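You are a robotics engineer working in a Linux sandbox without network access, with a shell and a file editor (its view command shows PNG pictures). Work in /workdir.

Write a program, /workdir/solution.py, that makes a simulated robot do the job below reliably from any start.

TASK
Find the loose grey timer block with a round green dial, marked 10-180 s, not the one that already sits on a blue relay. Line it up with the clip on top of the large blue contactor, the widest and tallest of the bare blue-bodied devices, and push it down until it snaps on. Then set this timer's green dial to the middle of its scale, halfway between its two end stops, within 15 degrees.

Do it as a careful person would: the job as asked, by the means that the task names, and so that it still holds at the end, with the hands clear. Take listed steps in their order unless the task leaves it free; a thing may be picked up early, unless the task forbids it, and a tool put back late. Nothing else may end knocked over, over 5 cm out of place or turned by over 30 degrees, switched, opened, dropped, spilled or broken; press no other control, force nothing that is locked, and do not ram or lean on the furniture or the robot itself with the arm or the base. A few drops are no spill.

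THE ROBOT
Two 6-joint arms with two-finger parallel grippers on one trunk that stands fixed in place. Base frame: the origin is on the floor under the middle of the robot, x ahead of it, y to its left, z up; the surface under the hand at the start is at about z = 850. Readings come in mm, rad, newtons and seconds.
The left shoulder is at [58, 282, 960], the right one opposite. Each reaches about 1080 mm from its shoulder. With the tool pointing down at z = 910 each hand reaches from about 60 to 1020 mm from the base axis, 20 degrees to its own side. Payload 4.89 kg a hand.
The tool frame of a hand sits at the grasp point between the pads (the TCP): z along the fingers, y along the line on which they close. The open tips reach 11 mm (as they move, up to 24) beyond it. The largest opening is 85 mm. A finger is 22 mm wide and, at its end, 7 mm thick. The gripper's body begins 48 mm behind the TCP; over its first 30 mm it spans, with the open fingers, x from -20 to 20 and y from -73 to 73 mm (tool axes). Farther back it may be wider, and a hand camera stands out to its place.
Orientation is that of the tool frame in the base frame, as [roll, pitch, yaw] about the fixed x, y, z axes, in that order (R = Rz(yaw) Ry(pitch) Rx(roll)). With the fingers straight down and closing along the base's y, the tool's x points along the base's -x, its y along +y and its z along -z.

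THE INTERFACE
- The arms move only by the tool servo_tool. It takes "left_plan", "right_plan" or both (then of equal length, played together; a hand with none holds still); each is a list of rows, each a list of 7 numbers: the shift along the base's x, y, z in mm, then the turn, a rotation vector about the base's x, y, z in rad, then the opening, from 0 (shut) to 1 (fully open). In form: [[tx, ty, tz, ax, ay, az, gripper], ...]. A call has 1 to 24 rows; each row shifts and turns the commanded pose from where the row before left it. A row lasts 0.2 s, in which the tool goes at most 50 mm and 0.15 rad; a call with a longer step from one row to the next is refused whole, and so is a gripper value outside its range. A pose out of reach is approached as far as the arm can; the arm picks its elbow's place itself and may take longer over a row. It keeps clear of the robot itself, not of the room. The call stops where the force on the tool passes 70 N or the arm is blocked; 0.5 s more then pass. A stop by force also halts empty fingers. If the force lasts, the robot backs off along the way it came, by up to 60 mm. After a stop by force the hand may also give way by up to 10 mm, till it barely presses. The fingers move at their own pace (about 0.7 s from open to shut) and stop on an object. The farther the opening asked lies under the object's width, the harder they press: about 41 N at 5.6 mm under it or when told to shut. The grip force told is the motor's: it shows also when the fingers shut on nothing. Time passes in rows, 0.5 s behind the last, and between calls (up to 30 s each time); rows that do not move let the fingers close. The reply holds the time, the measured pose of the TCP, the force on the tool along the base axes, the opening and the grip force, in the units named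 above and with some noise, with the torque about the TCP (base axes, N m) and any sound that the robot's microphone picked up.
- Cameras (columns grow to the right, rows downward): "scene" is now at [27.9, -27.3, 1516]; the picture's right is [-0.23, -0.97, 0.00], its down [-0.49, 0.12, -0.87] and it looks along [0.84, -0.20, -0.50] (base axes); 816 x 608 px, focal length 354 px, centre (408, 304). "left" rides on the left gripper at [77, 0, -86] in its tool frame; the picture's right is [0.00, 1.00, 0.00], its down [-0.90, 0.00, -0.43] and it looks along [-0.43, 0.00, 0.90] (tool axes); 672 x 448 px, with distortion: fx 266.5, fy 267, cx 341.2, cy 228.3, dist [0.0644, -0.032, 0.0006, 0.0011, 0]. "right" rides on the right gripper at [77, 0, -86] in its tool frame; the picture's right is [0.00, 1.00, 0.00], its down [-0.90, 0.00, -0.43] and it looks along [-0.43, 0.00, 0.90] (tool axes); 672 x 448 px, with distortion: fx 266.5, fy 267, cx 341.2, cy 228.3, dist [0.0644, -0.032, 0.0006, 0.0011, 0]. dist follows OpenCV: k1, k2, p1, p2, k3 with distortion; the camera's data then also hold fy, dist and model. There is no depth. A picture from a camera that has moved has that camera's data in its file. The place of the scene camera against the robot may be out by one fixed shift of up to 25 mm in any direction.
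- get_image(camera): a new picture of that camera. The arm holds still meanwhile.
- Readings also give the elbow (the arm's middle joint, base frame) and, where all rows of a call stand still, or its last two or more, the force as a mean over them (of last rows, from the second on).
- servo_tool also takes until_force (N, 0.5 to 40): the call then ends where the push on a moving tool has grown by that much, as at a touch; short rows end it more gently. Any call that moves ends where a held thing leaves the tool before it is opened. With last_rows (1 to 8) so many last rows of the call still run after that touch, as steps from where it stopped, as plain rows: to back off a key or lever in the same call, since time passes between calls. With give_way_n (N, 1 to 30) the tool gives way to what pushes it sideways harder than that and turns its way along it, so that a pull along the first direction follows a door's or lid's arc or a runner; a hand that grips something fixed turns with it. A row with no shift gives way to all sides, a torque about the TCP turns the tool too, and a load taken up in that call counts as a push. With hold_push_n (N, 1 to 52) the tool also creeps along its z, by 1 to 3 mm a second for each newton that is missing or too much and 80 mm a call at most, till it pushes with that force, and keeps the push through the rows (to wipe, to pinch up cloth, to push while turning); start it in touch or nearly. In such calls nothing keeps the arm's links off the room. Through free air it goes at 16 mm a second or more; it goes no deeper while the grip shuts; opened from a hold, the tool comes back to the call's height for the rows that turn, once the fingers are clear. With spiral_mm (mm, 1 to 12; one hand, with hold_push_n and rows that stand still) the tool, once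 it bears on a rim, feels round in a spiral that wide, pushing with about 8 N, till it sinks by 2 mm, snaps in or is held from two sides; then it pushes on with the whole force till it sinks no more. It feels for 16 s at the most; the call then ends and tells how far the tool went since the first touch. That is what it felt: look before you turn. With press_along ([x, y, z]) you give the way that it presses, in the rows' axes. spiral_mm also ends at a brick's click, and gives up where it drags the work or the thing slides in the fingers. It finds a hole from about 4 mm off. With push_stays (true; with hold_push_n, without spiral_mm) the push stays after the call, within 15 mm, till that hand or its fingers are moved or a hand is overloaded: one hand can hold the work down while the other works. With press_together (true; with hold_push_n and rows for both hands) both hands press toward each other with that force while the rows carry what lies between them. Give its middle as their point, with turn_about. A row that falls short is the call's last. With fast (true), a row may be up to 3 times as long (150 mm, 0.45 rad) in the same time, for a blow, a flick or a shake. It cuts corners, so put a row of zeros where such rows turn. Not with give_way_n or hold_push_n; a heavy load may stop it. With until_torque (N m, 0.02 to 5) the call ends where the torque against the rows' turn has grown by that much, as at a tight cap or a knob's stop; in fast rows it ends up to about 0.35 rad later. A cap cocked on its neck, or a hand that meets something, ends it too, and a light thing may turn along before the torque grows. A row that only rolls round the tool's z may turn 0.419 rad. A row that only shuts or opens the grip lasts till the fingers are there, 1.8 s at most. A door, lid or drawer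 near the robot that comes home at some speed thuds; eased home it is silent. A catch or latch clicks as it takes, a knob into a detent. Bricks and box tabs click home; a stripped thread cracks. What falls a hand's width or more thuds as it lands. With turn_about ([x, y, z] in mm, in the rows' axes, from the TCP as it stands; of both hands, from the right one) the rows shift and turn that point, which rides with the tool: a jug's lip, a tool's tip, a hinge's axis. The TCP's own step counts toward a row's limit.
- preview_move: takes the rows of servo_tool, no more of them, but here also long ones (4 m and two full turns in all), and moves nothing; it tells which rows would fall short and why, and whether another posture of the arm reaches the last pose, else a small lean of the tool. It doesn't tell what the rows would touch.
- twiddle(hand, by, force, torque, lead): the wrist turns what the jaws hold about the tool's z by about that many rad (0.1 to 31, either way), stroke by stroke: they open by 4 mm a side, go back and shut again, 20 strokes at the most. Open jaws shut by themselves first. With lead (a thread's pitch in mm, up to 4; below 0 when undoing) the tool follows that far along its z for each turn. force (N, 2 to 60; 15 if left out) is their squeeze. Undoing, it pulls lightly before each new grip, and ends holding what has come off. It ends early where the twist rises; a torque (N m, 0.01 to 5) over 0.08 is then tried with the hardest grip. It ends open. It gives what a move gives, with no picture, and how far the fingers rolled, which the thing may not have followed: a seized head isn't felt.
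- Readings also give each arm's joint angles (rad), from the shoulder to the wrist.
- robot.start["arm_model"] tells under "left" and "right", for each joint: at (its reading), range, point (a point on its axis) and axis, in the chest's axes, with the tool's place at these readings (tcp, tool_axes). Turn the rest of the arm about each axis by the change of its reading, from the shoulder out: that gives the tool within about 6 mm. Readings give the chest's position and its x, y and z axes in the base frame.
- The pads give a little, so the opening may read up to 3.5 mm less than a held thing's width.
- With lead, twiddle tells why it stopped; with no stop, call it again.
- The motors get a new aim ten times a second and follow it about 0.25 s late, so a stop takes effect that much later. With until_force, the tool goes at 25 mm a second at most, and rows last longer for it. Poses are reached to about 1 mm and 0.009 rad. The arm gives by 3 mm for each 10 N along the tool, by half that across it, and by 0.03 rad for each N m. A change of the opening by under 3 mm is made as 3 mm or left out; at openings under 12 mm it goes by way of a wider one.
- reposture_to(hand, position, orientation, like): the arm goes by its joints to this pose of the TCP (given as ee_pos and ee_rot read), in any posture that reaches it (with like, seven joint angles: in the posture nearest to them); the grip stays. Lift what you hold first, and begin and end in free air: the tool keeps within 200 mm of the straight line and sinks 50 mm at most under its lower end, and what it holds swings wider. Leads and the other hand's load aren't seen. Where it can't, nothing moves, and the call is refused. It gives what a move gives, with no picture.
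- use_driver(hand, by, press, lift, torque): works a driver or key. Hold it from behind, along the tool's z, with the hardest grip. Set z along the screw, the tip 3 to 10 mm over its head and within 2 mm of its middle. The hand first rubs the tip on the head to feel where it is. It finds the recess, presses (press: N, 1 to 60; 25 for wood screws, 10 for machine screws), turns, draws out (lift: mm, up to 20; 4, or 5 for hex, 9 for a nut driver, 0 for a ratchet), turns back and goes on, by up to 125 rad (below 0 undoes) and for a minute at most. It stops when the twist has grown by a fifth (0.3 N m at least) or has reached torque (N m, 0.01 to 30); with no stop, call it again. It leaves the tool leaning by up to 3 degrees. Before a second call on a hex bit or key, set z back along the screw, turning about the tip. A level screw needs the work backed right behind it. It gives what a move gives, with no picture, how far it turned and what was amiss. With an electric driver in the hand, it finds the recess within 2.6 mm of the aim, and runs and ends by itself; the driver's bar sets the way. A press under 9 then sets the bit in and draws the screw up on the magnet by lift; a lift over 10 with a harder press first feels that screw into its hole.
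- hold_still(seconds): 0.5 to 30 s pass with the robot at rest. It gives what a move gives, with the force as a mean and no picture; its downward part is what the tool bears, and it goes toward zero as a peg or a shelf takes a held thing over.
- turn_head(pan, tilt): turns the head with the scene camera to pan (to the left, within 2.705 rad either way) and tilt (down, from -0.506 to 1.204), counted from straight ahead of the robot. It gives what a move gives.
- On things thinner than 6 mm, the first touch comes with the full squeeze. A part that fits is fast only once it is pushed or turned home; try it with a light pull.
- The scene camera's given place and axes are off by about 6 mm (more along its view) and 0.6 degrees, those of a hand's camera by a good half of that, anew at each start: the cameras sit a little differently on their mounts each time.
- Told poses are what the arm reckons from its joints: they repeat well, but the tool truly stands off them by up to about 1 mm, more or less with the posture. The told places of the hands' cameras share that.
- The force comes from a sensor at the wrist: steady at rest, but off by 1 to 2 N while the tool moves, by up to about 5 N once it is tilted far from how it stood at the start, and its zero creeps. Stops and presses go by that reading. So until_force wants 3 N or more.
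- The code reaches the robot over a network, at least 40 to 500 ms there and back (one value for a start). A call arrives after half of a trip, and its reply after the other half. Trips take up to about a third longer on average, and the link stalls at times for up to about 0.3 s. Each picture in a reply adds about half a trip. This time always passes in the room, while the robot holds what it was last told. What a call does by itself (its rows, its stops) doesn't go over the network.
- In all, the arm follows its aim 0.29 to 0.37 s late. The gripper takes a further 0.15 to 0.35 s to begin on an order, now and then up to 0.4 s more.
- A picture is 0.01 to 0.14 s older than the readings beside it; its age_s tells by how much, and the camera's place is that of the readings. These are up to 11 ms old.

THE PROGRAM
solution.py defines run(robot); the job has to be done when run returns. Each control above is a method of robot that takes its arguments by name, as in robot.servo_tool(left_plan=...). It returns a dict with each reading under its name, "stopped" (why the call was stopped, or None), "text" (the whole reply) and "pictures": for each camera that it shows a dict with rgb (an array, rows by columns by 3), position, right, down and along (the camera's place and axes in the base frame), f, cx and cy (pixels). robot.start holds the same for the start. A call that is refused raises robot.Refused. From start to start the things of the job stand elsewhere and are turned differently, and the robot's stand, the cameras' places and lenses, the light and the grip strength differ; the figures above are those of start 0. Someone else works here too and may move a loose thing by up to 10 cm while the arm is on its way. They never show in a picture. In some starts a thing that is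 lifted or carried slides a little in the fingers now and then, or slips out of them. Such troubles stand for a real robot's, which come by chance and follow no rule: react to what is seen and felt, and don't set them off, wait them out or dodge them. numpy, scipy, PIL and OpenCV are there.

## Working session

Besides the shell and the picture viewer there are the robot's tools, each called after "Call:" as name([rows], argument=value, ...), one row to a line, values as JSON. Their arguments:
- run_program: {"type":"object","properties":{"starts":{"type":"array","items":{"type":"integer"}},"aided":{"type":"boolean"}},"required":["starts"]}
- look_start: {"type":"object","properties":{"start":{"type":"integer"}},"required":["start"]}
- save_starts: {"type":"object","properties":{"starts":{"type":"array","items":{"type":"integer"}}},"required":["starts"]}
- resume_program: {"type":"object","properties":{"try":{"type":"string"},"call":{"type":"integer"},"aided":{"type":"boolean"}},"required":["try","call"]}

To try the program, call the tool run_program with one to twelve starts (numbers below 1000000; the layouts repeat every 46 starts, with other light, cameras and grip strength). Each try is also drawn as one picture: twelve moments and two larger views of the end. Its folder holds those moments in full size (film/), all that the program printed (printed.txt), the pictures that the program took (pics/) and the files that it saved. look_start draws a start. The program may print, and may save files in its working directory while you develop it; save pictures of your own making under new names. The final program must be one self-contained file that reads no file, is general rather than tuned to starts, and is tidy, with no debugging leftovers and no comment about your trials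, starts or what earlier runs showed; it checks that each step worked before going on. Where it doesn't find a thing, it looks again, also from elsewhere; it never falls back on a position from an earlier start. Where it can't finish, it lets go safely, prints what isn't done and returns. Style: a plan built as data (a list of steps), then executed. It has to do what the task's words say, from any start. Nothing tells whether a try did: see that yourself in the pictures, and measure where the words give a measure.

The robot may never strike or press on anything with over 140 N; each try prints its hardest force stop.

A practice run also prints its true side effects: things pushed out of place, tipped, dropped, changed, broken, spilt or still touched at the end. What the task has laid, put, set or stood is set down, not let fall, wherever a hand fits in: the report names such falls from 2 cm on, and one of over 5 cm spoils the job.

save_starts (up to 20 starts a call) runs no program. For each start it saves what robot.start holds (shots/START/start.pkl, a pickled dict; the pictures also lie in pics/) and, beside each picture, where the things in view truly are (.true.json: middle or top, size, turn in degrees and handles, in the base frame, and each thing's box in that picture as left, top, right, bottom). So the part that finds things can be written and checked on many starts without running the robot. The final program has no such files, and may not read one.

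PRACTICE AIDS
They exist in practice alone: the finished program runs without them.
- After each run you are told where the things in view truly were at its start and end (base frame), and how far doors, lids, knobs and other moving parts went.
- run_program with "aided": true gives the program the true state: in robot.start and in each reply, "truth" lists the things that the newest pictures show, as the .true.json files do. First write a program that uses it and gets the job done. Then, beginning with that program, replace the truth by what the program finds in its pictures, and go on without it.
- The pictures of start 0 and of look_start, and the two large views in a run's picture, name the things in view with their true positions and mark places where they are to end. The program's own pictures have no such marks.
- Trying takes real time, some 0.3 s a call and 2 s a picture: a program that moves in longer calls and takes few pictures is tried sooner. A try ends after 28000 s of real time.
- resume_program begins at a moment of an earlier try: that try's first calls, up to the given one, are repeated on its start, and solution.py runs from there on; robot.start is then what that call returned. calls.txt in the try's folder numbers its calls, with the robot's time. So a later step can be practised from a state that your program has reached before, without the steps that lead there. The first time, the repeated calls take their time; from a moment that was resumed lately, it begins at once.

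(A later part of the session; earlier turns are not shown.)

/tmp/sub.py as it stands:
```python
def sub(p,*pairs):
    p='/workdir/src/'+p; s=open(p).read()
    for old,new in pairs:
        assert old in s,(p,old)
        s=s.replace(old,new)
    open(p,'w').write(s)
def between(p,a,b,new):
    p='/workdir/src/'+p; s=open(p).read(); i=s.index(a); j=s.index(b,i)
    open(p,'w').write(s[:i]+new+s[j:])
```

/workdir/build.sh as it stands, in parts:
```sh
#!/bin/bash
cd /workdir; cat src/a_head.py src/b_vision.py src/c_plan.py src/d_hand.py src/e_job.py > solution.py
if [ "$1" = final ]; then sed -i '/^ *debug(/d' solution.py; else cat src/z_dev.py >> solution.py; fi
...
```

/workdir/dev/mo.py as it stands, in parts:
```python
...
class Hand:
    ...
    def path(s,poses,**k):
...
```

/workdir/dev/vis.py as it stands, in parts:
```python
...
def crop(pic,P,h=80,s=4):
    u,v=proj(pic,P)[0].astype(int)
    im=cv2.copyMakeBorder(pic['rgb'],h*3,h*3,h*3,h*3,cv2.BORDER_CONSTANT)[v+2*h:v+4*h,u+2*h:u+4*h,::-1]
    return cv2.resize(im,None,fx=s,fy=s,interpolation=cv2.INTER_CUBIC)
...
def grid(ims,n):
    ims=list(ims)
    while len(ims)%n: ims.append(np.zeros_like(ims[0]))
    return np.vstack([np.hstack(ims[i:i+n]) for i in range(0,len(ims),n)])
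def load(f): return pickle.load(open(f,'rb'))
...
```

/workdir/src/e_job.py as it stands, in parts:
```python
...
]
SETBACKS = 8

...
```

View /workdir/runs/029_start41/film.png

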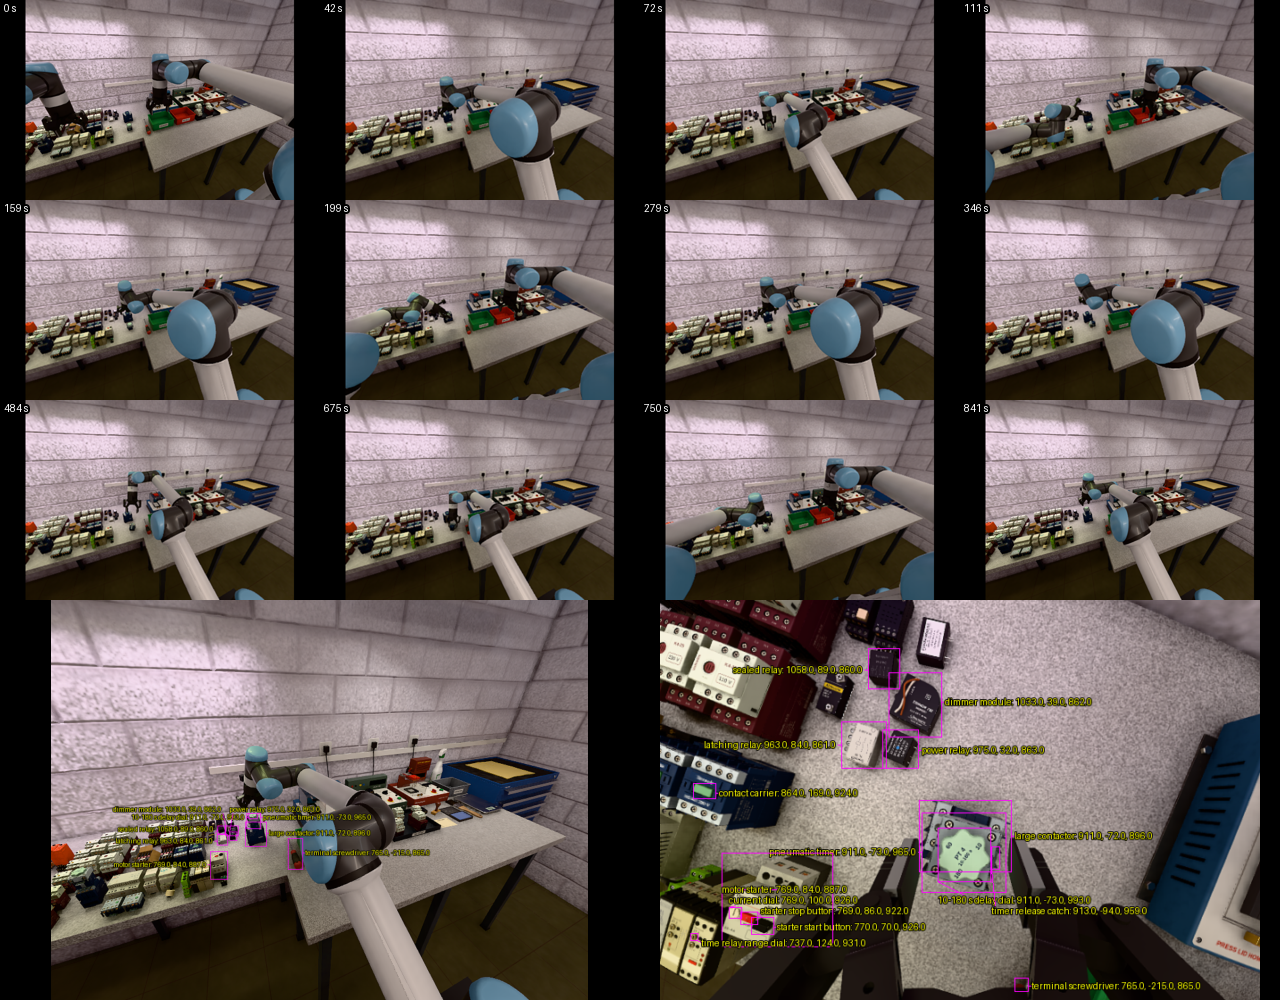

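```bash
cd /workdir && python3 - <<'E'
import sys; sys.path.insert(0,'/tmp')
from sub import *
sub('e_job.py',('SETBACKS = 8','SETBACKS = 20'))
E
./build.sh; cat dev/t6.py; (timeout 550 python3 dev/t6.py 1 150 > /tmp/t6a.txt &  timeout 550 python3 dev/t6.py 2 150 > /tmp/t6b.txt; wait); tail -n 14 /tmp/t6a.txt /tmp/t6b.txt | cut -c1-160
```

```text
1494 solution.py
import sys; sys.argv=sys.argv[:1]+sys.argv[1:]
from t5 import *
import random
random.seed(int(sys.argv[1])); n=0; bad=[]; nud=0
while n<int(sys.argv[2]):
    s=random.randrange(46); T,C=lay(s); r=random.uniform(50,100); a=random.uniform(0,2*pi); C[:3]+=r*level(a)
    dx,dy=(C-T)[:2]
    # keep off other things (rough)
    ok=np.hypot(dx,dy)>75 and dx>-95 and dy>(-100 if dx<60 else -130) and dx<340
    for (x,y,rr) in((-11,154,85),(-82,141,60),(195,102,55),(253,109,70),(328,111,60),(183,154,65),(82,238,80),(191,252,85),(-57,200,80)):
        ok&=np.hypot(dx-x,dy-y)>rr
    if not ok: continue
    n+=1; o=sim(T,C); nud+='C' in o
    if 'NONE' in o or 'LOOP' in o or 'dNone' in o: print(s,C[:2].round(),D(C[3]),(round(dx),round(dy)),o,flush=True)
print(n,'nudged',nud)
==> /tmp/t6a.txt <==
35 [1153. -108.] 124 (273, 12)  NONE
40 [1097. -121.] -53 (317, -101)  NONE
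19 [1100.  -83.] -97 (220, -63)  NONE
32 [1111. -127.] -47 (281, -57)  NONE
13 [1103.  -62.] 89 (273, 8)  NONE
43 [1092.   19.] -101 (262, 39)  NONE
10 [1111.  -56.] 151 (331, 14)  NONE
40 [1094. -107.] -53 (314, -87)  NONE
150 nudged 27

==> /tmp/t6b.txt <==
43 [1110.  -34.] -101 (280, -14)  NONE
15 [1082.  -18.] -92 (202, 2)  NONE
40 [1087.  -75.] -53 (307, -55)  NONE
13 [1107.  -69.] 89 (277, 1)  NONE
43 [1105.   11.] -101 (275, 31)  NONE
9 [1112.  -68.] -149 (282, -48)  NONE
19 [1087.  -16.] -97 (207, 4)  NONE
3 [824.  -2.] -17 (44, 68)  NONE
43 [1078.    4.] -101 (248, 24)  NONE
19 [1097.  -14.] -97 (217, 6)  NONE
150 nudged 18
```

Call:
run_program(starts=[96,97,98,102,110,113,114,120,132,133], aided=true)

```text
start 96: the program ran to its end; ended at 159 s after 86 calls; force stops 0; side effects: none; picture: runs/030_start96/film.png
truly, at the start (base frame, mm): large contactor middle [921.0, -42.0, 896.0], turned -141.0 degrees; 10-180 s delay dial middle [830.0, -70.0, 903.0], turned to -90.0 degrees (shut -135.0, open 135.0); level timer mode dial middle [749.0, 188.0, 915.0], turned to -0.0 degrees (shut -135.0, open 135.0); level timer range dial middle [762.0, 189.0, 915.0], turned to -0.0 degrees (shut -135.0, open 135.0); level timer time dial middle [775.0, 189.0, 917.0], turned to -0.0 degrees (shut -135.0, open 135.0); terminal screwdriver middle [815.0, -215.0, 865.0], turned -2.0 degrees; float switch middle [760.0, 243.0, 871.0], turned -112.0 degrees; float switch lead middle [794.0, 215.0, 899.0]; label flap middle [813.0, 307.0, 912.0], turned to -0.0 degrees (shut 0.0, open 100.0); float middle [755.0, 246.0, 865.0], slid to 5.0 (shut 0.0, open 8.0); level timer middle [765.0, 186.0, 882.0], turned -88.0 degrees; auxiliary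 contact block middle [748.0, 346.0, 869.0], turned -91.0 degrees; phase monitor middle [773.0, 163.0, 890.0], turned -90.0 degrees; contact block catch middle [728.0, 347.0, 858.0], turned to -0.0 degrees (shut 0.0, open 16.0); time relay middle [773.0, 142.0, 890.0], turned -90.0 degrees; green box middle [810.0, -350.0, 888.0], turned -90.0 degrees
truly, at the end (base frame, mm): large contactor middle [908.0, -119.0, 896.0], turned -142.0 degrees; 10-180 s delay dial middle [908.0, -120.0, 993.0], turned to -1.3 degrees (shut -135.0, open 135.0); pneumatic timer middle [908.0, -120.0, 965.0], turned -142.0 degrees; timer release catch middle [896.0, -104.0, 959.0], turned to -0.0 degrees (shut 0.0, open 16.0); terminal screwdriver middle [815.0, -215.0, 865.0], turned -2.0 degrees; starter start button middle [820.0, 70.0, 926.0], slid to 0.0 (shut 0.0, open 4.0); starter stop button middle [819.0, 86.0, 922.0], slid to 4.0 (shut 0.0, open 4.0); power relay middle [1025.0, 32.0, 863.0], turned -92.0 degrees; current dial middle [819.0, 100.0, 926.0], turned to 0.0 degrees (shut -135.0, open 135.0); motor starter middle [819.0, 84.0, 887.0], turned -89.0 degrees; latching relay middle [1013.0, 84.0, 861.0], turned -87.0 degrees; dimmer module middle [1083.0, 39.0, 862.0], turned -94.0 degrees; time relay range dial middle [787.0, 124.0, 931.0], turned to 0.0 degrees (shut -135.0, open 135.0); time relay time dial middle [778.0, 124.0, 931.0], turned to 0.0 degrees (shut -135.0, open 135.0); green box middle [810.0, -350.0, 888.0], turned -90.0 degrees; contactor tester probe lid middle [1041.0, -392.0, 999.0], turned to -0.0 degrees (shut 0.0, open 130.0)
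truly, parts that move: 10-180 s delay dial turns from -135 (shut) to 135 (open) degrees: -90 at the start, -90 to -1.3 on the way, -1.3 at the end; level timer mode dial turns from -135 (shut) to 135 (open) degrees: -0 at the start, -0 to -0 on the way, -0 at the end; level timer range dial turns from -135 (shut) to 135 (open) degrees: -0 at the start, -0 to -0 on the way, -0 at the end; level timer time dial turns from -135 (shut) to 135 (open) degrees: -0 at the start, -0 to -0 on the way, -0 at the end; label flap turns from 0 (shut) to 100 (open) degrees: -0 at the start, -0 to -0 on the way, -0 at the end; float slides from 0 (shut) to 8 (open) mm: 5 at the start, 5 to 5 on the way, 5 at the end; contact block catch turns from 0 (shut) to 16 (open) degrees: -0 at the start, -0 to -0 on the way, -0 at the end; timer release catch turns from 0 (shut) to 16 (open) degrees: -0 at the start, -0 to -0 on the way, -0 at the end
The timer is on the contactor and its dial is at mid-scale.

start 97: the program ran to its end; ended at 129 s after 87 calls; force stops 0; side effects: none; picture: runs/030_start97/film.png
truly, at the start (base frame, mm): large contactor middle [913.0, -47.0, 896.0], turned 103.0 degrees; 10-180 s delay dial middle [880.0, -120.0, 903.0], turned to -90.0 degrees (shut -135.0, open 135.0); level timer mode dial middle [799.0, 138.0, 915.0], turned to -0.0 degrees (shut -135.0, open 135.0); level timer range dial middle [812.0, 139.0, 915.0], turned to -0.0 degrees (shut -135.0, open 135.0); level timer time dial middle [825.0, 139.0, 917.0], turned to -0.0 degrees (shut -135.0, open 135.0); level timer middle [815.0, 136.0, 882.0], turned -88.0 degrees; float switch middle [810.0, 193.0, 871.0], turned -112.0 degrees; float middle [805.0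, 196.0, 865.0], slid to 5.0 (shut 0.0, open 8.0); phase monitor middle [823.0, 113.0, 890.0], turned -90.0 degrees; time relay middle [823.0, 92.0, 890.0], turned -90.0 degrees; contact block catch middle [778.0, 297.0, 858.0], turned to -0.0 degrees (shut 0.0, open 16.0); float switch lead middle [844.0, 165.0, 899.0]; auxiliary contact block middle [798.0, 296.0, 869.0], turned -91.0 degrees; time relay middle [824.0, 69.0, 890.0], turned -90.0 degrees; push-button contact block middle [798.0, 21.0, 863.0], turned -87.0 degrees; label flap middle [863.0, 257.0, 912.0], turned to -0.0 degrees (shut 0.0, open 100.0)
truly, at the end (base frame, mm): large contactor middle [856.0, -40.0, 896.0], turned 102.0 degrees; 10-180 s delay dial middle [855.0, -40.0, 993.0], turned to -1.6 degrees (shut -135.0, open 135.0); pneumatic timer middle [855.0, -40.0, 965.0], turned -78.0 degrees; starter start button middle [870.0, 20.0, 926.0], slid to 0.0 (shut 0.0, open 4.0); starter stop button middle [869.0, 36.0, 922.0], slid to 4.0 (shut 0.0, open 4.0); current dial middle [869.0, 50.0, 926.0], turned to 0.0 degrees (shut -135.0, open 135.0); time relay range dial middle [837.0, 74.0, 931.0], turned to 0.0 degrees (shut -135.0, open 135.0); time relay time dial middle [828.0, 74.0, 931.0], turned to 0.0 degrees (shut -135.0, open 135.0); motor starter middle [869.0, 34.0, 887.0], turned -89.0 degrees; time relay range dial middle [836.0, 97.0, 931.0], turned to 0.0 degrees (shut -135.0, open 135.0); time relay time dial middle [828.0, 97.0, 931.0], turned to 0.0 degrees (shut -135.0, open 135.0); time relay middle [824.0, 69.0, 890.0], turned -90.0 degrees; push-button contact block middle [798.0, 21.0, 863.0], turned -87.0 degrees; time relay middle [823.0, 92.0, 890.0], turned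 -90.0 degrees; phase monitor middle [823.0, 113.0, 890.0], turned -90.0 degrees; level timer time dial middle [825.0, 139.0, 917.0], turned to -0.0 degrees (shut -135.0, open 135.0)
truly, parts that move: 10-180 s delay dial turns from -135 (shut) to 135 (open) degrees: -90 at the start, -90 to -1.6 on the way, -1.6 at the end; level timer mode dial turns from -135 (shut) to 135 (open) degrees: -0 at the start, -0 to -0 on the way, -0 at the end; level timer range dial turns from -135 (shut) to 135 (open) degrees: -0 at the start, -0 to -0 on the way, -0 at the end; level timer time dial turns from -135 (shut) to 135 (open) degrees: -0 at the start, -0 to -0 on the way, -0 at the end; float slides from 0 (shut) to 8 (open) mm: 5 at the start, 5 to 5 on the way, 5 at the end; contact block catch turns from 0 (shut) to 16 (open) degrees: -0 at the start, -0 to -0 on the way, -0 at the end; label flap turns from 0 (shut) to 100 (open) degrees: -0 at the start, -0 to -0 on the way, -0 at the end; contact block catch turns from 0 (shut) to 16 (open) degrees: -0 at the start, -0 to -0 on the way, -0 at the end
The timer is on the contactor and its dial is at mid-scale.

start 98: the program ran to its end; ended at 206 s after 119 calls; force stops 0; side effects: none; picture: runs/030_start98/film.png
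truly, at the start (base frame, mm): large contactor middle [886.0, 83.0, 896.0], turned 6.0 degrees; 10-180 s delay dial middle [780.0, -20.0, 903.0], turned to -90.0 degrees (shut -135.0, open 135.0); green box middle [760.0, -300.0, 888.0], turned -90.0 degrees; terminal screwdriver middle [765.0, -165.0, 865.0], turned -2.0 degrees; level timer mode dial middle [699.0, 238.0, 915.0], turned to -0.0 degrees (shut -135.0, open 135.0); level timer range dial middle [712.0, 239.0, 915.0], turned to -0.0 degrees (shut -135.0, open 135.0); level timer time dial middle [725.0, 239.0, 917.0], turned to -0.0 degrees (shut -135.0, open 135.0); level timer middle [715.0, 236.0, 882.0], turned -88.0 degrees; phase monitor middle [723.0, 213.0, 890.0], turned -90.0 degrees; float switch middle [710.0, 293.0, 871.0], turned -112.0 degrees; float middle [705.0, 296.0, 865.0], slid to 5.0 (shut 0.0, open 8.0); float switch lead middle [744.0, 265.0, 899.0]; time relay middle [723.0, 192.0, 890.0], turned -90.0 degrees; time relay middle [724.0, 169.0, 890.0], turned -90.0 degrees; contact block catch middle [678.0, 397.0, 858.0], turned to -0.0 degrees (shut 0.0, open 16.0); auxiliary contact block middle [698.0, 396.0, 869.0], turned -91.0 degrees
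truly, at the end (base frame, mm): large contactor middle [886.0, 83.0, 896.0], turned 6.0 degrees; 10-180 s delay dial middle [886.0, 84.0, 993.0], turned to 0.1 degrees (shut -135.0, open 135.0); pneumatic timer middle [886.0, 84.0, 965.0], turned -174.0 degrees; starter start button middle [770.0, 120.0, 926.0], slid to 0.0 (shut 0.0, open 4.0); contact carrier middle [864.0, 219.0, 924.0], slid to -0.0 (shut 0.0, open 4.0); power relay middle [975.0, 82.0, 863.0], turned -92.0 degrees; latching relay middle [963.0, 134.0, 861.0], turned -87.0 degrees; motor starter middle [769.0, 134.0, 887.0], turned -89.0 degrees; control relay middle [862.0, 218.0, 889.0], turned -89.0 degrees; four-pole contactor middle [971.0, 232.0, 896.0], turned -90.0 degrees; dimmer module middle [1033.0, 89.0, 862.0], turned -94.0 degrees; solid-state relay middle [1006.0, 180.0, 861.0], turned -89.0 degrees; time relay middle [724.0, 169.0, 890.0], turned -90.0 degrees; control relay middle [862.0, 271.0, 889.0], turned 91.0 degrees; contactor test plunger middle [971.0, 292.0, 938.0], slid to -0.0 (shut 0.0, open 4.0); time relay middle [723.0, 192.0, 890.0], turned -90.0 degrees
truly, parts that move: 10-180 s delay dial turns from -135 (shut) to 135 (open) degrees: -90 at the start, -90 to 0.1 on the way, 0.1 at the end; level timer mode dial turns from -135 (shut) to 135 (open) degrees: -0 at the start, -0 to -0 on the way, -0 at the end; level timer range dial turns from -135 (shut) to 135 (open) degrees: -0 at the start, -0 to -0 on the way, -0 at the end; level timer time dial turns from -135 (shut) to 135 (open) degrees: -0 at the start, -0 to -0 on the way, -0 at the end; float slides from 0 (shut) to 8 (open) mm: 5 at the start, 5 to 5 on the way, 5 at the end; contact block catch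 turns from 0 (shut) to 16 (open) degrees: -0 at the start, -0 to -0 on the way, -0 at the end; contact block catch turns from 0 (shut) to 16 (open) degrees: -0 at the start, -0 to -0 on the way, -0 at the end; contact block catch turns from 0 (shut) to 16 (open) degrees: -0 at the start, -0 to -0 on the way, -0 at the end
The timer is on the contactor and its dial is at mid-scale.

start 102: the program ran to its end; ended at 249 s after 185 calls; force stops 0; side effects: none; picture: runs/030_start102/film.png
truly, at the start (base frame, mm): large contactor middle [1041.0, -77.0, 896.0], turned 151.0 degrees; 10-180 s delay dial middle [780.0, -70.0, 903.0], turned to -90.0 degrees (shut -135.0, open 135.0); level timer mode dial middle [699.0, 189.0, 915.0], turned to -0.0 degrees (shut -135.0, open 135.0); level timer range dial middle [712.0, 189.0, 915.0], turned to -0.0 degrees (shut -135.0, open 135.0); level timer time dial middle [725.0, 190.0, 917.0], turned to -0.0 degrees (shut -135.0, open 135.0); phase monitor middle [723.0, 163.0, 890.0], turned -90.0 degrees; float switch lead middle [744.0, 215.0, 899.0]; level timer middle [715.0, 186.0, 882.0], turned -88.0 degrees; time relay middle [723.0, 142.0, 890.0], turned -90.0 degrees; float switch middle [710.0, 243.0, 871.0], turned -112.0 degrees; time relay middle [724.0, 119.0, 890.0], turned -90.0 degrees; float middle [705.0, 246.0, 865.0], slid to 5.0 (shut 0.0, open 8.0); current dial middle [769.0, 100.0, 926.0], turned to 0.0 degrees (shut -135.0, open 135.0); label flap middle [763.0, 307.0, 912.0], turned to -0.0 degrees (shut 0.0, open 100.0); starter stop button middle [769.0, 86.0, 922.0], slid to 4.0 (shut 0.0, open 4.0); starter start button middle [770.0, 70.0, 926.0], slid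 to 0.0 (shut 0.0, open 4.0)
truly, at the end (base frame, mm): large contactor middle [1042.0, -78.0, 896.0], turned 167.0 degrees; 10-180 s delay dial middle [1042.0, -79.0, 993.0], turned to 0.5 degrees (shut -135.0, open 135.0); pneumatic timer middle [1042.0, -79.0, 965.0], turned 167.0 degrees; timer release catch middle [1046.0, -59.0, 959.0], turned to -0.0 degrees (shut 0.0, open 16.0); dimmer module middle [1033.0, 39.0, 862.0], turned -94.0 degrees; power relay middle [975.0, 32.0, 863.0], turned -92.0 degrees; power module middle [1108.0, 41.0, 860.0], turned -80.0 degrees; sealed relay middle [1058.0, 89.0, 860.0], turned -75.0 degrees; latching relay middle [963.0, 84.0, 861.0], turned -87.0 degrees; flat-pin relay socket middle [1116.0, 97.0, 864.0], turned -85.0 degrees; solid-state relay middle [1005.0, 130.0, 861.0], turned -89.0 degrees; contactor test plunger middle [1076.0, 189.0, 938.0], slid to -0.0 (shut 0.0, open 4.0); flat-pin relay socket middle [1113.0, 133.0, 864.0], turned -87.0 degrees; four-pole contactor middle [1077.0, 183.0, 896.0], turned -91.0 degrees; four-pole contactor middle [971.0, 182.0, 896.0], turned -90.0 degrees; contactor tester spring probe middle [1024.0, -384.0, 1022.0], slid to -0.0 (shut 0.0, open 22.0)
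truly, parts that move: 10-180 s delay dial turns from -135 (shut) to 135 (open) degrees: -90 at the start, -90 to 0.5 on the way, 0.5 at the end; level timer mode dial turns from -135 (shut) to 135 (open) degrees: -0 at the start, -0 to -0 on the way, -0 at the end; level timer range dial turns from -135 (shut) to 135 (open) degrees: -0 at the start, -0 to -0 on the way, -0 at the end; level timer time dial turns from -135 (shut) to 135 (open) degrees: -0 at the start, -0 to -0 on the way, -0 at the end; float slides from 0 (shut) to 8 (open) mm: 5 at the start, 5 to 5 on the way, 5 at the end; current dial turns from -135 (shut) to 135 (open) degrees: 0 at the start, 0 to 0 on the way, 0 at the end; label flap turns from 0 (shut) to 100 (open) degrees: -0 at the start, -0 to -0 on the way, -0 at the end; starter stop button slides from 0 (shut) to 4 (open) mm: 4 at the start, 4 to 4 on the way, 4 at the end
The timer is on the contactor and its dial is at mid-scale.

start 110: the program ran to its end; ended at 1717 s after 924 calls; force stops 0; side effects: none; picture: runs/030_start110/film.png
truly, at the start (base frame, mm): large contactor middle [870.0, -63.0, 896.0], turned -32.0 degrees; 10-180 s delay dial middle [780.0, -70.0, 903.0], turned to -90.0 degrees (shut -135.0, open 135.0); level timer mode dial middle [699.0, 189.0, 915.0], turned to -0.0 degrees (shut -135.0, open 135.0); level timer range dial middle [712.0, 189.0, 915.0], turned to -0.0 degrees (shut -135.0, open 135.0); level timer time dial middle [725.0, 190.0, 917.0], turned to -0.0 degrees (shut -135.0, open 135.0); phase monitor middle [723.0, 163.0, 890.0], turned -90.0 degrees; time relay middle [723.0, 142.0, 890.0], turned -90.0 degrees; time relay middle [724.0, 119.0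, 890.0], turned -90.0 degrees; level timer middle [715.0, 186.0, 882.0], turned -88.0 degrees; current dial middle [769.0, 100.0, 926.0], turned to 0.0 degrees (shut -135.0, open 135.0); float switch lead middle [744.0, 215.0, 899.0]; starter stop button middle [769.0, 86.0, 922.0], slid to 4.0 (shut 0.0, open 4.0); starter start button middle [770.0, 70.0, 926.0], slid to 0.0 (shut 0.0, open 4.0); float switch middle [710.0, 243.0, 871.0], turned -112.0 degrees; float middle [705.0, 246.0, 865.0], slid to 5.0 (shut 0.0, open 8.0); push-button contact block middle [698.0, 71.0, 863.0], turned -87.0 degrees
truly, at the end (base frame, mm): large contactor middle [870.0, -63.0, 896.0], turned -32.0 degrees; 10-180 s delay dial middle [766.0, -74.0, 903.0], turned to -90.0 degrees (shut -135.0, open 135.0); contact carrier middle [871.0, -62.0, 938.0], slid to -0.0 (shut 0.0, open 4.0); pneumatic timer middle [766.0, -74.0, 875.0], turned -122.0 degrees; timer release catch middle [749.0, -63.0, 869.0], turned to -0.0 degrees (shut 0.0, open 16.0); starter start button middle [770.0, 70.0, 926.0], slid to 0.0 (shut 0.0, open 4.0); starter stop button middle [769.0, 86.0, 922.0], slid to 4.0 (shut 0.0, open 4.0); current dial middle [769.0, 100.0, 926.0], turned to 0.0 degrees (shut -135.0, open 135.0); motor starter middle [769.0, 84.0, 887.0], turned -89.0 degrees; time relay range dial middle [737.0, 124.0, 931.0], turned to 0.0 degrees (shut -135.0, open 135.0); terminal screwdriver middle [765.0, -215.0, 865.0], turned -2.0 degrees; time relay time dial middle [728.0, 124.0, 931.0], turned to 0.0 degrees (shut -135.0, open 135.0); push-button contact block middle [698.0, 71.0, 863.0], turned -87.0 degrees; time relay middle [724.0, 119.0, 890.0], turned -90.0 degrees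; time relay range dial middle [736.0, 148.0, 931.0], turned to 0.0 degrees (shut -135.0, open 135.0); time relay time dial middle [728.0, 148.0, 931.0], turned to 0.0 degrees (shut -135.0, open 135.0)
truly, parts that move: 10-180 s delay dial turns from -135 (shut) to 135 (open) degrees: -90 at the start, -90 to -90 on the way, -90 at the end; level timer mode dial turns from -135 (shut) to 135 (open) degrees: -0 at the start, -0 to -0 on the way, -0 at the end; level timer range dial turns from -135 (shut) to 135 (open) degrees: -0 at the start, -0 to -0 on the way, -0 at the end; level timer time dial turns from -135 (shut) to 135 (open) degrees: -0 at the start, -0 to -0 on the way, -0 at the end; current dial turns from -135 (shut) to 135 (open) degrees: 0 at the start, 0 to 0 on the way, 0 at the end; starter stop button slides from 0 (shut) to 4 (open) mm: 4 at the start, 4 to 4 on the way, 4 at the end; starter start button slides from 0 (shut) to 4 (open) mm: 0 at the start, 0 to 0 on the way, 0 at the end; float slides from 0 (shut) to 8 (open) mm: 5 at the start, 5 to 5 on the way, 5 at the end
Could not pick up the timer: the timer has slid in the jaws.
Could not pick up the timer: the timer has slid in the jaws.
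Could not pick up the timer: the timer has slid in the jaws.
Could not pick up the timer: the timer has slid in the jaws.
Could not pick up the timer: the timer has slid in the jaws.
Could not pick up the timer: the timer has slid in the jaws.
Could not pick up the timer: the timer has slid in the jaws.
Could not pick up the timer: the timer has slid in the jaws.
Could not pick up the timer: the timer has slid in the jaws.
Could not pick up the timer: the timer has slid in the jaws.
Could not pick up the timer: the timer has slid in the jaws.
Could not pick up the timer: the timer has slid in the jaws.
Could not pick up the timer: the timer has slid in the jaws.
Could not pick up the timer: the timer has slid in the jaws.
Could not pick up the timer: the timer has slid in the jaws.
Could not pick up the timer: the timer has slid in the jaws.
Could not pick up the timer: the timer has slid in the jaws.
Could not pick up the timer: the timer has slid in the jaws.
Could not pick up the timer: the timer has slid in the jaws.
Could not pick up the timer: the timer has slid in the jaws.
Could not pick up the timer: the timer has slid in the jaws.
Not done: pick up the timer; snap it onto the contactor; set the dial to mid-scale; take the hands away.

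start 113: the program ran to its end; ended at 226 s after 121 calls; force stops 0; side effects: none; picture: runs/030_start113/film.png
truly, at the start (base frame, mm): large contactor middle [922.0, -75.0, 896.0], turned 118.0 degrees; 10-180 s delay dial middle [830.0, -20.0, 903.0], turned to -90.0 degrees (shut -135.0, open 135.0); level timer mode dial middle [749.0, 239.0, 915.0], turned to -0.0 degrees (shut -135.0, open 135.0); level timer range dial middle [762.0, 239.0, 915.0], turned to -0.0 degrees (shut -135.0, open 135.0); level timer time dial middle [775.0, 240.0, 917.0], turned to -0.0 degrees (shut -135.0, open 135.0); time relay middle [773.0, 192.0, 890.0], turned -90.0 degrees; time relay middle [774.0, 169.0, 890.0], turned -90.0 degrees; phase monitor middle [773.0, 213.0, 890.0], turned -90.0 degrees; level timer middle [765.0, 236.0, 882.0], turned -88.0 degrees; push-button contact block middle [748.0, 121.0, 863.0], turned -87.0 degrees; starter start button middle [820.0, 120.0, 926.0], slid to 0.0 (shut 0.0, open 4.0); starter stop button middle [819.0, 136.0, 922.0], slid to 4.0 (shut 0.0, open 4.0); float switch lead middle [794.0, 265.0, 899.0]; float switch middle [760.0, 293.0, 871.0], turned -112.0 degrees; float middle [755.0, 296.0, 865.0], slid to 5.0 (shut 0.0, open 8.0); motor starter middle [819.0, 134.0, 887.0], turned -89.0 degrees
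truly, at the end (base frame, mm): large contactor middle [923.0, -75.0, 896.0], turned 116.0 degrees; 10-180 s delay dial middle [921.0, -75.0, 993.0], turned to -0.5 degrees (shut -135.0, open 135.0); pneumatic timer middle [921.0, -75.0, 965.0], turned -64.0 degrees; contact carrier middle [921.0, -75.0, 938.0], slid to -0.0 (shut 0.0, open 4.0); terminal screwdriver middle [815.0, -165.0, 865.0], turned -2.0 degrees; starter start button middle [820.0, 120.0, 926.0], slid to 0.0 (shut 0.0, open 4.0); power relay middle [1025.0, 82.0, 863.0], turned -92.0 degrees; starter stop button middle [819.0, 136.0, 922.0], slid to 4.0 (shut 0.0, open 4.0); current dial middle [819.0, 150.0, 926.0], turned to 0.0 degrees (shut -135.0, open 135.0); motor starter middle [819.0, 134.0, 887.0], turned -89.0 degrees; latching relay middle [1013.0, 134.0, 861.0], turned -87.0 degrees; dimmer module middle [1083.0, 89.0, 862.0], turned -94.0 degrees; contactor tester probe lid middle [1041.0, -342.0, 999.0], turned to -0.0 degrees (shut 0.0, open 130.0); green box middle [810.0, -300.0, 888.0], turned -90.0 degrees; time relay range dial middle [787.0, 174.0, 931.0], turned to 0.0 degrees (shut -135.0, open 135.0); time relay time dial middle [778.0, 174.0, 931.0], turned to 0.0 degrees (shut -135.0, open 135.0)
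truly, parts that move: 10-180 s delay dial turns from -135 (shut) to 135 (open) degrees: -90 at the start, -90 to -0.5 on the way, -0.5 at the end; level timer mode dial turns from -135 (shut) to 135 (open) degrees: -0 at the start, -0 to -0 on the way, -0 at the end; level timer range dial turns from -135 (shut) to 135 (open) degrees: -0 at the start, -0 to -0 on the way, -0 at the end; level timer time dial turns from -135 (shut) to 135 (open) degrees: -0 at the start, -0 to -0 on the way, -0 at the end; starter start button slides from 0 (shut) to 4 (open) mm: 0 at the start, 0 to 0 on the way, 0 at the end; starter stop button slides from 0 (shut) to 4 (open) mm: 4 at the start, 4 to 4 on the way, 4 at the end; float slides from 0 (shut) to 8 (open) mm: 5 at the start, 5 to 5 on the way, 5 at the end; contact block catch turns from 0 (shut) to 16 (open) degrees: -0 at the start, -0 to -0 on the way, -0 at the end
The timer is on the contactor and its dial is at mid-scale.

start 114: the program ran to its end; ended at 205 s after 122 calls; force stops 0; side effects: none; picture: runs/030_start114/film.png
truly, at the start (base frame, mm): large contactor middle [963.0, -7.0, 896.0], turned -31.0 degrees; 10-180 s delay dial middle [830.0, -20.0, 903.0], turned to -90.0 degrees (shut -135.0, open 135.0); level timer mode dial middle [749.0, 238.0, 915.0], turned to -0.0 degrees (shut -135.0, open 135.0); level timer range dial middle [762.0, 239.0, 915.0], turned to -0.0 degrees (shut -135.0, open 135.0); time relay middle [773.0, 192.0, 890.0], turned -90.0 degrees; time relay middle [774.0, 169.0, 890.0], turned -90.0 degrees; phase monitor middle [773.0, 213.0, 890.0], turned -90.0 degrees; level timer middle [765.0, 236.0, 882.0], turned -88.0 degrees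; starter start button middle [820.0, 120.0, 926.0], slid to 0.0 (shut 0.0, open 4.0); push-button contact block middle [748.0, 121.0, 863.0], turned -87.0 degrees; starter stop button middle [819.0, 136.0, 922.0], slid to 4.0 (shut 0.0, open 4.0); float switch lead middle [794.0, 265.0, 899.0]; float switch middle [760.0, 293.0, 871.0], turned -112.0 degrees; float middle [755.0, 296.0, 865.0], slid to 5.0 (shut 0.0, open 8.0); motor starter middle [819.0, 134.0, 887.0], turned -89.0 degrees; green box middle [810.0, -300.0, 888.0], turned -90.0 degrees
truly, at the end (base frame, mm): large contactor middle [963.0, -7.0, 896.0], turned -32.0 degrees; 10-180 s delay dial middle [964.0, -6.0, 993.0], turned to -1.0 degrees (shut -135.0, open 135.0); pneumatic timer middle [964.0, -6.0, 965.0], turned -32.0 degrees; timer release catch middle [953.0, -24.0, 959.0], turned to -0.0 degrees (shut 0.0, open 16.0); power relay middle [1025.0, 82.0, 863.0], turned -92.0 degrees; starter start button middle [820.0, 120.0, 926.0], slid to 0.0 (shut 0.0, open 4.0); starter stop button middle [819.0, 136.0, 922.0], slid to 4.0 (shut 0.0, open 4.0); latching relay middle [1013.0, 134.0, 861.0], turned -87.0 degrees; current dial middle [819.0, 150.0, 926.0], turned to 0.0 degrees (shut -135.0, open 135.0); dimmer module middle [1083.0, 89.0, 862.0], turned -94.0 degrees; motor starter middle [819.0, 134.0, 887.0], turned -89.0 degrees; contact carrier middle [914.0, 219.0, 924.0], slid to -0.0 (shut 0.0, open 4.0); time relay range dial middle [787.0, 174.0, 931.0], turned to 0.0 degrees (shut -135.0, open 135.0); contactor test plunger middle [1020.0, 238.0, 938.0], slid to -0.0 (shut 0.0, open 4.0); sealed relay middle [1108.0, 139.0, 860.0], turned -75.0 degrees; time relay time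 dial middle [778.0, 174.0, 931.0], turned to 0.0 degrees (shut -135.0, open 135.0)
truly, parts that move: 10-180 s delay dial turns from -135 (shut) to 135 (open) degrees: -90 at the start, -90 to -1 on the way, -1 at the end; level timer mode dial turns from -135 (shut) to 135 (open) degrees: -0 at the start, -0 to -0 on the way, -0 at the end; level timer range dial turns from -135 (shut) to 135 (open) degrees: -0 at the start, -0 to -0 on the way, -0 at the end; starter start button slides from 0 (shut) to 4 (open) mm: 0 at the start, 0 to 0 on the way, 0 at the end; starter stop button slides from 0 (shut) to 4 (open) mm: 4 at the start, 4 to 4 on the way, 4 at the end; float slides from 0 (shut) to 8 (open) mm: 5 at the start, 5 to 5 on the way, 5 at the end; contact block catch turns from 0 (shut) to 16 (open) degrees: -0 at the start, -0 to -0 on the way, -0 at the end; contact block catch turns from 0 (shut) to 16 (open) degrees: -0 at the start, -0 to -0 on the way, -0 at the end
The timer is on the contactor and its dial is at mid-scale.

start 120: the program ran to its end; ended at 945 s after 522 calls; force stops 0; side effects: air timer tipped; picture: runs/030_start120/film.png
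truly, at the start (base frame, mm): large contactor middle [883.0, 83.0, 896.0], turned 11.0 degrees; 10-180 s delay dial middle [780.0, -70.0, 903.0], turned to -90.0 degrees (shut -135.0, open 135.0); level timer mode dial middle [699.0, 188.0, 915.0], turned to -0.0 degrees (shut -135.0, open 135.0); level timer range dial middle [712.0, 189.0, 915.0], turned to -0.0 degrees (shut -135.0, open 135.0); level timer time dial middle [725.0, 189.0, 917.0], turned to -0.0 degrees (shut -135.0, open 135.0); phase monitor middle [723.0, 163.0, 890.0], turned -90.0 degrees; level timer middle [715.0, 186.0, 882.0], turned -88.0 degrees; time relay middle [723.0, 142.0, 890.0], turned -90.0 degrees; float switch lead middle [744.0, 215.0, 899.0]; time relay middle [724.0, 119.0, 890.0], turned -90.0 degrees; float switch middle [710.0, 243.0, 871.0], turned -112.0 degrees; float middle [705.0, 246.0, 865.0], slid to 5.0 (shut 0.0, open 8.0); current dial middle [769.0, 100.0, 926.0], turned to 0.0 degrees (shut -135.0, open 135.0); starter stop button middle [769.0, 86.0, 922.0], slid to 4.0 (shut 0.0, open 4.0); label flap middle [763.0, 307.0, 912.0], turned to -0.0 degrees (shut 0.0, open 100.0); starter start button middle [770.0, 70.0, 926.0], slid to 0.0 (shut 0.0, open 4.0)
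truly, at the end (base frame, mm): large contactor middle [883.0, 83.0, 896.0], turned 11.0 degrees; 10-180 s delay dial middle [787.0, -198.0, 891.0], turned to -90.0 degrees (shut -135.0, open 135.0); starter start button middle [770.0, 70.0, 926.0], slid to 0.0 (shut 0.0, open 4.0); current dial middle [769.0, 100.0, 926.0], turned to 0.0 degrees (shut -135.0, open 135.0); starter stop button middle [769.0, 86.0, 922.0], slid to 4.0 (shut 0.0, open 4.0); time relay middle [724.0, 119.0, 890.0], turned -90.0 degrees; time relay middle [723.0, 142.0, 890.0], turned -90.0 degrees; motor starter middle [769.0, 84.0, 887.0], turned -89.0 degrees; phase monitor middle [723.0, 163.0, 890.0], turned -90.0 degrees; push-button contact block middle [698.0, 71.0, 863.0], turned -87.0 degrees; contact carrier middle [883.0, 85.0, 938.0], slid to -0.0 (shut 0.0, open 4.0); float switch lead middle [744.0, 215.0, 899.0]; level timer middle [715.0, 186.0, 882.0], turned -88.0 degrees; contact carrier middle [864.0, 169.0, 924.0], slid to -0.0 (shut 0.0, open 4.0); contact carrier middle [860.0, 221.0, 924.0], slid to -0.0 (shut 0.0, open 4.0); float switch middle [710.0, 243.0, 871.0], turned -112.0 degrees
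truly, parts that move: 10-180 s delay dial turns from -135 (shut) to 135 (open) degrees: -90 at the start, -90 to -90 on the way, -90 at the end; level timer mode dial turns from -135 (shut) to 135 (open) degrees: -0 at the start, -0 to -0 on the way, -0 at the end; level timer range dial turns from -135 (shut) to 135 (open) degrees: -0 at the start, -0 to -0 on the way, -0 at the end; level timer time dial turns from -135 (shut) to 135 (open) degrees: -0 at the start, -0 to -0 on the way, -0 at the end; float slides from 0 (shut) to 8 (open) mm: 5 at the start, 5 to 5 on the way, 5 at the end; current dial turns from -135 (shut) to 135 (open) degrees: 0 at the start, 0 to 0 on the way, 0 at the end; starter stop button slides from 0 (shut) to 4 (open) mm: 4 at the start, 4 to 4 on the way, 4 at the end; label flap turns from 0 (shut) to 100 (open) degrees: -0 at the start, -0 to -0 on the way, -0 at the end
Could not pick up the timer: stopped in row 12 (left hand): the held thing left the tool; the commanded pose is now the measured one.
Could not stand the timer up if it has fallen: the timer does not show from close by.
Could not find the timer and the contactor: the timer or the contactor is not in sight.
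Could not stand the timer up if it has fallen: the timer does not show from close by.
Could not stand the timer up if it has fallen: the timer does not show from close by.
Could not stand the timer up if it has fallen: the timer does not show from close by.
Could not find the timer and the contactor: the timer or the contactor is not in sight.
Could not measure both from close by: the timer does not show from close by.
Could not find the timer and the contactor: the timer or the contactor is not in sight.
Could not stand the timer up if it has fallen: the timer does not show from close by.
Could not stand the timer up if it has fallen: the timer does not show from close by.
Could not stand the timer up if it has fallen: the timer does not show from close by.
Could not stand the timer up if it has fallen: the timer does not show from close by.
Could not stand the timer up if it has fallen: the timer does not show from close by.
Could not stand the timer up if it has fallen: the timer does not show from close by.
Could not stand the timer up if it has fallen: the timer does not show from close by.
Could not find the timer and the contactor: the timer or the contactor is not in sight.
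Could not stand the timer up if it has fallen: the timer does not show from close by.
Could not stand the timer up if it has fallen: the timer does not show from close by.
Could not stand the timer up if it has fallen: the timer does not show from close by.
Could not find the timer and the contactor: the timer or the contactor is not in sight.
Not done: find the timer and the contactor; stand the timer up if it has fallen; measure both from close by; bring them within one arm's reach; pick up the timer; snap it onto the contactor; set the dial to mid-scale; take the hands away.

start 132: the program ran to its end; ended at 202 s after 113 calls; force stops 0; side effects: none; picture: runs/030_start132/film.png
truly, at the start (base frame, mm): large contactor middle [1034.0, -44.0, 896.0], turned -53.0 degrees; 10-180 s delay dial middle [780.0, -20.0, 903.0], turned to -90.0 degrees (shut -135.0, open 135.0); green box middle [760.0, -300.0, 888.0], turned -90.0 degrees; level timer mode dial middle [699.0, 238.0, 915.0], turned to -0.0 degrees (shut -135.0, open 135.0); terminal screwdriver middle [765.0, -165.0, 865.0], turned -2.0 degrees; level timer range dial middle [712.0, 239.0, 915.0], turned to -0.0 degrees (shut -135.0, open 135.0); level timer time dial middle [725.0, 239.0, 917.0], turned to -0.0 degrees (shut -135.0, open 135.0); red box middle [755.0, -525.0, 888.0], turned -90.0 degrees; phase monitor middle [723.0, 213.0, 890.0], turned -90.0 degrees; time relay middle [723.0, 192.0, 890.0], turned -90.0 degrees; level timer middle [715.0, 236.0, 882.0], turned -88.0 degrees; time relay middle [724.0, 169.0, 890.0], turned -90.0 degrees; float switch lead middle [744.0, 265.0, 899.0]; float switch middle [710.0, 293.0, 871.0], turned -112.0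 degrees; float middle [705.0, 296.0, 865.0], slid to 5.0 (shut 0.0, open 8.0); starter stop button middle [769.0, 136.0, 922.0], slid to 4.0 (shut 0.0, open 4.0)
truly, at the end (base frame, mm): large contactor middle [968.0, -8.0, 896.0], turned -57.0 degrees; 10-180 s delay dial middle [969.0, -7.0, 993.0], turned to -1.0 degrees (shut -135.0, open 135.0); pneumatic timer middle [969.0, -7.0, 965.0], turned -57.0 degrees; timer release catch middle [952.0, -19.0, 959.0], turned to -0.0 degrees (shut 0.0, open 16.0); power relay middle [975.0, 82.0, 863.0], turned -92.0 degrees; dimmer module middle [1033.0, 89.0, 862.0], turned -94.0 degrees; latching relay middle [963.0, 134.0, 861.0], turned -87.0 degrees; sealed relay middle [1058.0, 139.0, 860.0], turned -75.0 degrees; power module middle [1108.0, 91.0, 860.0], turned -80.0 degrees; starter start button middle [770.0, 120.0, 926.0], slid to 0.0 (shut 0.0, open 4.0); solid-state relay middle [1006.0, 180.0, 861.0], turned -89.0 degrees; contactor test plunger middle [970.0, 238.0, 938.0], slid to -0.0 (shut 0.0, open 4.0); starter stop button middle [769.0, 136.0, 922.0], slid to 4.0 (shut 0.0, open 4.0); contact carrier middle [864.0, 219.0, 924.0], slid to -0.0 (shut 0.0, open 4.0); current dial middle [769.0, 150.0, 926.0], turned to 0.0 degrees (shut -135.0, open 135.0); flat-pin relay socket middle [1116.0, 147.0, 864.0], turned -85.0 degrees
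truly, parts that move: 10-180 s delay dial turns from -135 (shut) to 135 (open) degrees: -90 at the start, -90 to -1 on the way, -1 at the end; level timer mode dial turns from -135 (shut) to 135 (open) degrees: -0 at the start, -0 to -0 on the way, -0 at the end; level timer range dial turns from -135 (shut) to 135 (open) degrees: -0 at the start, -0 to -0 on the way, -0 at the end; level timer time dial turns from -135 (shut) to 135 (open) degrees: -0 at the start, -0 to -0 on the way, -0 at the end; float slides from 0 (shut) to 8 (open) mm: 5 at the start, 5 to 5 on the way, 5 at the end; starter stop button slides from 0 (shut) to 4 (open) mm: 4 at the start, 4 to 4 on the way, 4 at the end; contact block catch turns from 0 (shut) to 16 (open) degrees: -0 at the start, -0 to -0 on the way, -0 at the end; contact block catch turns from 0 (shut) to 16 (open) degrees: -0 at the start, -0 to -0 on the way, -0 at the end
The timer is on the contactor and its dial is at mid-scale.

start 133: the program ran to its end; ended at 189 s after 120 calls; force stops 0; side effects: none; picture: runs/030_start133/film.png
truly, at the start (base frame, mm): large contactor middle [911.0, -72.0, 896.0], turned -173.0 degrees; 10-180 s delay dial middle [780.0, -70.0, 903.0], turned to -90.0 degrees (shut -135.0, open 135.0); level timer mode dial middle [699.0, 188.0, 915.0], turned to -0.0 degrees (shut -135.0, open 135.0); level timer range dial middle [712.0, 189.0, 915.0], turned to -0.0 degrees (shut -135.0, open 135.0); level timer time dial middle [725.0, 189.0, 917.0], turned to -0.0 degrees (shut -135.0, open 135.0); phase monitor middle [723.0, 163.0, 890.0], turned -90.0 degrees; time relay middle [723.0, 142.0, 890.0], turned -90.0 degrees; time relay middle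 [724.0, 119.0, 890.0], turned -90.0 degrees; level timer middle [715.0, 186.0, 882.0], turned -88.0 degrees; current dial middle [769.0, 100.0, 926.0], turned to 0.0 degrees (shut -135.0, open 135.0); float switch lead middle [744.0, 215.0, 899.0]; float switch middle [710.0, 243.0, 871.0], turned -112.0 degrees; starter stop button middle [769.0, 86.0, 922.0], slid to 4.0 (shut 0.0, open 4.0); push-button contact block middle [698.0, 71.0, 863.0], turned -87.0 degrees; starter start button middle [770.0, 70.0, 926.0], slid to 0.0 (shut 0.0, open 4.0); float middle [705.0, 246.0, 865.0], slid to 5.0 (shut 0.0, open 8.0)
truly, at the end (base frame, mm): large contactor middle [912.0, -71.0, 896.0], turned -173.0 degrees; 10-180 s delay dial middle [912.0, -72.0, 993.0], turned to -2.8 degrees (shut -135.0, open 135.0); pneumatic timer middle [912.0, -72.0, 965.0], turned -173.0 degrees; timer release catch middle [909.0, -52.0, 959.0], turned to -0.0 degrees (shut 0.0, open 16.0); power relay middle [975.0, 32.0, 863.0], turned -92.0 degrees; latching relay middle [963.0, 84.0, 861.0], turned -87.0 degrees; dimmer module middle [1033.0, 39.0, 862.0], turned -94.0 degrees; motor starter middle [769.0, 84.0, 887.0], turned -89.0 degrees; terminal screwdriver middle [765.0, -215.0, 865.0], turned -2.0 degrees; sealed relay middle [1058.0, 89.0, 860.0], turned -75.0 degrees; solid-state relay middle [1006.0, 130.0, 861.0], turned -89.0 degrees; control relay middle [862.0, 168.0, 889.0], turned -89.0 degrees; power module middle [1108.0, 41.0, 860.0], turned -80.0 degrees; four-pole contactor middle [971.0, 182.0, 896.0], turned -90.0 degrees; time relay middle [724.0, 119.0, 890.0], turned -90.0 degrees; push-button contact block middle [698.0, 71.0, 863.0], turned -87.0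 degrees
truly, parts that move: 10-180 s delay dial turns from -135 (shut) to 135 (open) degrees: -90 at the start, -90 to -2.8 on the way, -2.8 at the end; level timer mode dial turns from -135 (shut) to 135 (open) degrees: -0 at the start, -0 to -0 on the way, -0 at the end; level timer range dial turns from -135 (shut) to 135 (open) degrees: -0 at the start, -0 to -0 on the way, -0 at the end; level timer time dial turns from -135 (shut) to 135 (open) degrees: -0 at the start, -0 to -0 on the way, -0 at the end; current dial turns from -135 (shut) to 135 (open) degrees: 0 at the start, 0 to 0 on the way, 0 at the end; starter stop button slides from 0 (shut) to 4 (open) mm: 4 at the start, 4 to 4 on the way, 4 at the end; starter start button slides from 0 (shut) to 4 (open) mm: 0 at the start, 0 to 0 on the way, 0 at the end; float slides from 0 (shut) to 8 (open) mm: 5 at the start, 5 to 5 on the way, 5 at the end
The timer is on the contactor and its dial is at mid-scale.
```

```bash
cd /workdir && grep "held cost\|took\|plan" runs/030_start110/log.txt | head -14 | cut -c1-150; grep -B1 "held cost" runs/030_start110/log.txt | head -4 | cut -c1-150; echo; grep -v "see timer NONE" runs/030_start120/log.txt | sed -n '/took/,$p' | sed 's/large \[[^]]*\] y11 t0//' | cut -c1-140 | sed -n '1,32p'
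```

```text
[47s c33]  plan timer right tilt 15 180>145
[68s c42]  took 42.60 [-5.8  0.9 32.9]
[76s c48]  plan timer right tilt 15 325>330
[98s c58]  took 42.90 [-7.1  0.5 32.2]
[105s c64]  plan seat right tilt 15 150>58
[126s c74]  took 42.60 [-6.9 -0.1 32.5]
[129s c76] held cost 1.07 5 0.36 0.31
[181s c106]  plan seat right tilt 15 150>58
[203s c116]  took 42.60 [-6.5 -0.2 32.4]
[206s c118] held cost 1.80 5 0.11 0.25
[260s c148]  plan seat right tilt 15 150>58
[282s c158]  took 42.60 [-7.3  0.3 32.8]
[285s c160] held cost 0.60 5 0.06 0.26
[339s c190]  plan seat right tilt 15 149>58
[129s c76]   truth pneum [780, -70, 992] y-120 t0 large [870, -63, 896] y-32 t0  dial -90 catch -0
[129s c76] held cost 1.07 5 0.36 0.31
--
[206s c118]   truth pneum [780, -69, 992] y-120 t0 large [870, -63, 896] y-32 t0  dial -90 catch -0

[72s c40]  took 42.50 [-9.   0.4 33.8]
[82s c46]   truth pneum [781, -68, 875] y-169 t0   dial -90 catch -0
[82s c46]  see timer [780.4 -68.  850.2] y-169.1 off 0.7
[82s c46]  plan seat left tilt 25 281>281
[96s c52]   truth   dial -90
[109s c60]   truth pneum [781, -68, 875] y-169 t0   dial -90 catch -0
[122s c68]  calib left 0.06 [ 2.   0.3 -3.8] [ 0.   0.  -0.2] 850.62
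[122s c68]  plan seat left tilt 25 281>281
[122s c68] done bring them within one arm's reach
[128s c72]  see timer [781.2 -67.9 850.6] y-169.3 off 0.2
[137s c75]  took 42.80 [-11.4   0.6  31.8]
[141s c76] STOP stopped in row 12 (left hand): the held thing left the tool; the commanded pose is now the [ 781.3  -64.8 1001.7]
[141s c76] heard: thud
[141s c76] PRINT Could not pick up the timer: stopped in row 12 (left hand): the held thing left the tool; the commanded pose is now the mea
[154s c83]   truth pneum [787, -226, 886] y180 t79   dial -90 catch -0
[156s c85]   truth   dial -90
[156s c85] done find the timer and the contactor
[164s c88]   truth pneum [787, -226, 886] y180 t79   dial -90 catch -0
[171s c92] PRINT Could not stand the timer up if it has fallen: the timer does not show from close by.
[180s c97]   truth pneum [787, -226, 886] y180 t79   dial -90
[182s c99]   truth   dial -90
[190s c101]   truth pneum [787, -226, 886] y180 t79   dial -90 catch -0
[197s c105]   truth   dial -90
[203s c109]   truth pneum [787, -226, 886] y180 t79   dial -90 catch -0
[206s c111]   truth   dial -90
[206s c111] PRINT Could not find the timer and the contactor: the timer or the contactor is not in sight.
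[214s c116]   truth pneum [787, -226, 886] y180 t79   dial -90
[217s c118]   truth   dial -90
[217s c118] done find the timer and the contactor
[227s c121]   truth pneum [787, -226, 886] y180 t79   dial -90 catch -0
[233s c125] PRINT Could not stand the timer up if it has fallen: the timer does not show from close by.
[249s c134]   truth   dial -90
```

```bash
cd /workdir && python3 - <<'E'
import sys; sys.path.insert(0,'/workdir/dev')
from vis import *
a=load('runs/030_start110/p076.pkl')['pic']; b=load('runs/030_start110/p074.pkl' if False else 'runs/030_start110/p118.pkl')['pic']
c=load('runs/030_start120/p088.pkl')['pic']; d=load('runs/030_start120/p092.pkl')['pic']
ims=[a['rgb'][...,::-1], cv2.resize(crop(a,[780,-70,1020],56,4),(672,448)), c['rgb'][...,::-1], d['rgb'][...,::-1]]
cv2.imwrite('/tmp/o.png',grid(ims,2))
E
```

```text
(no output)
```

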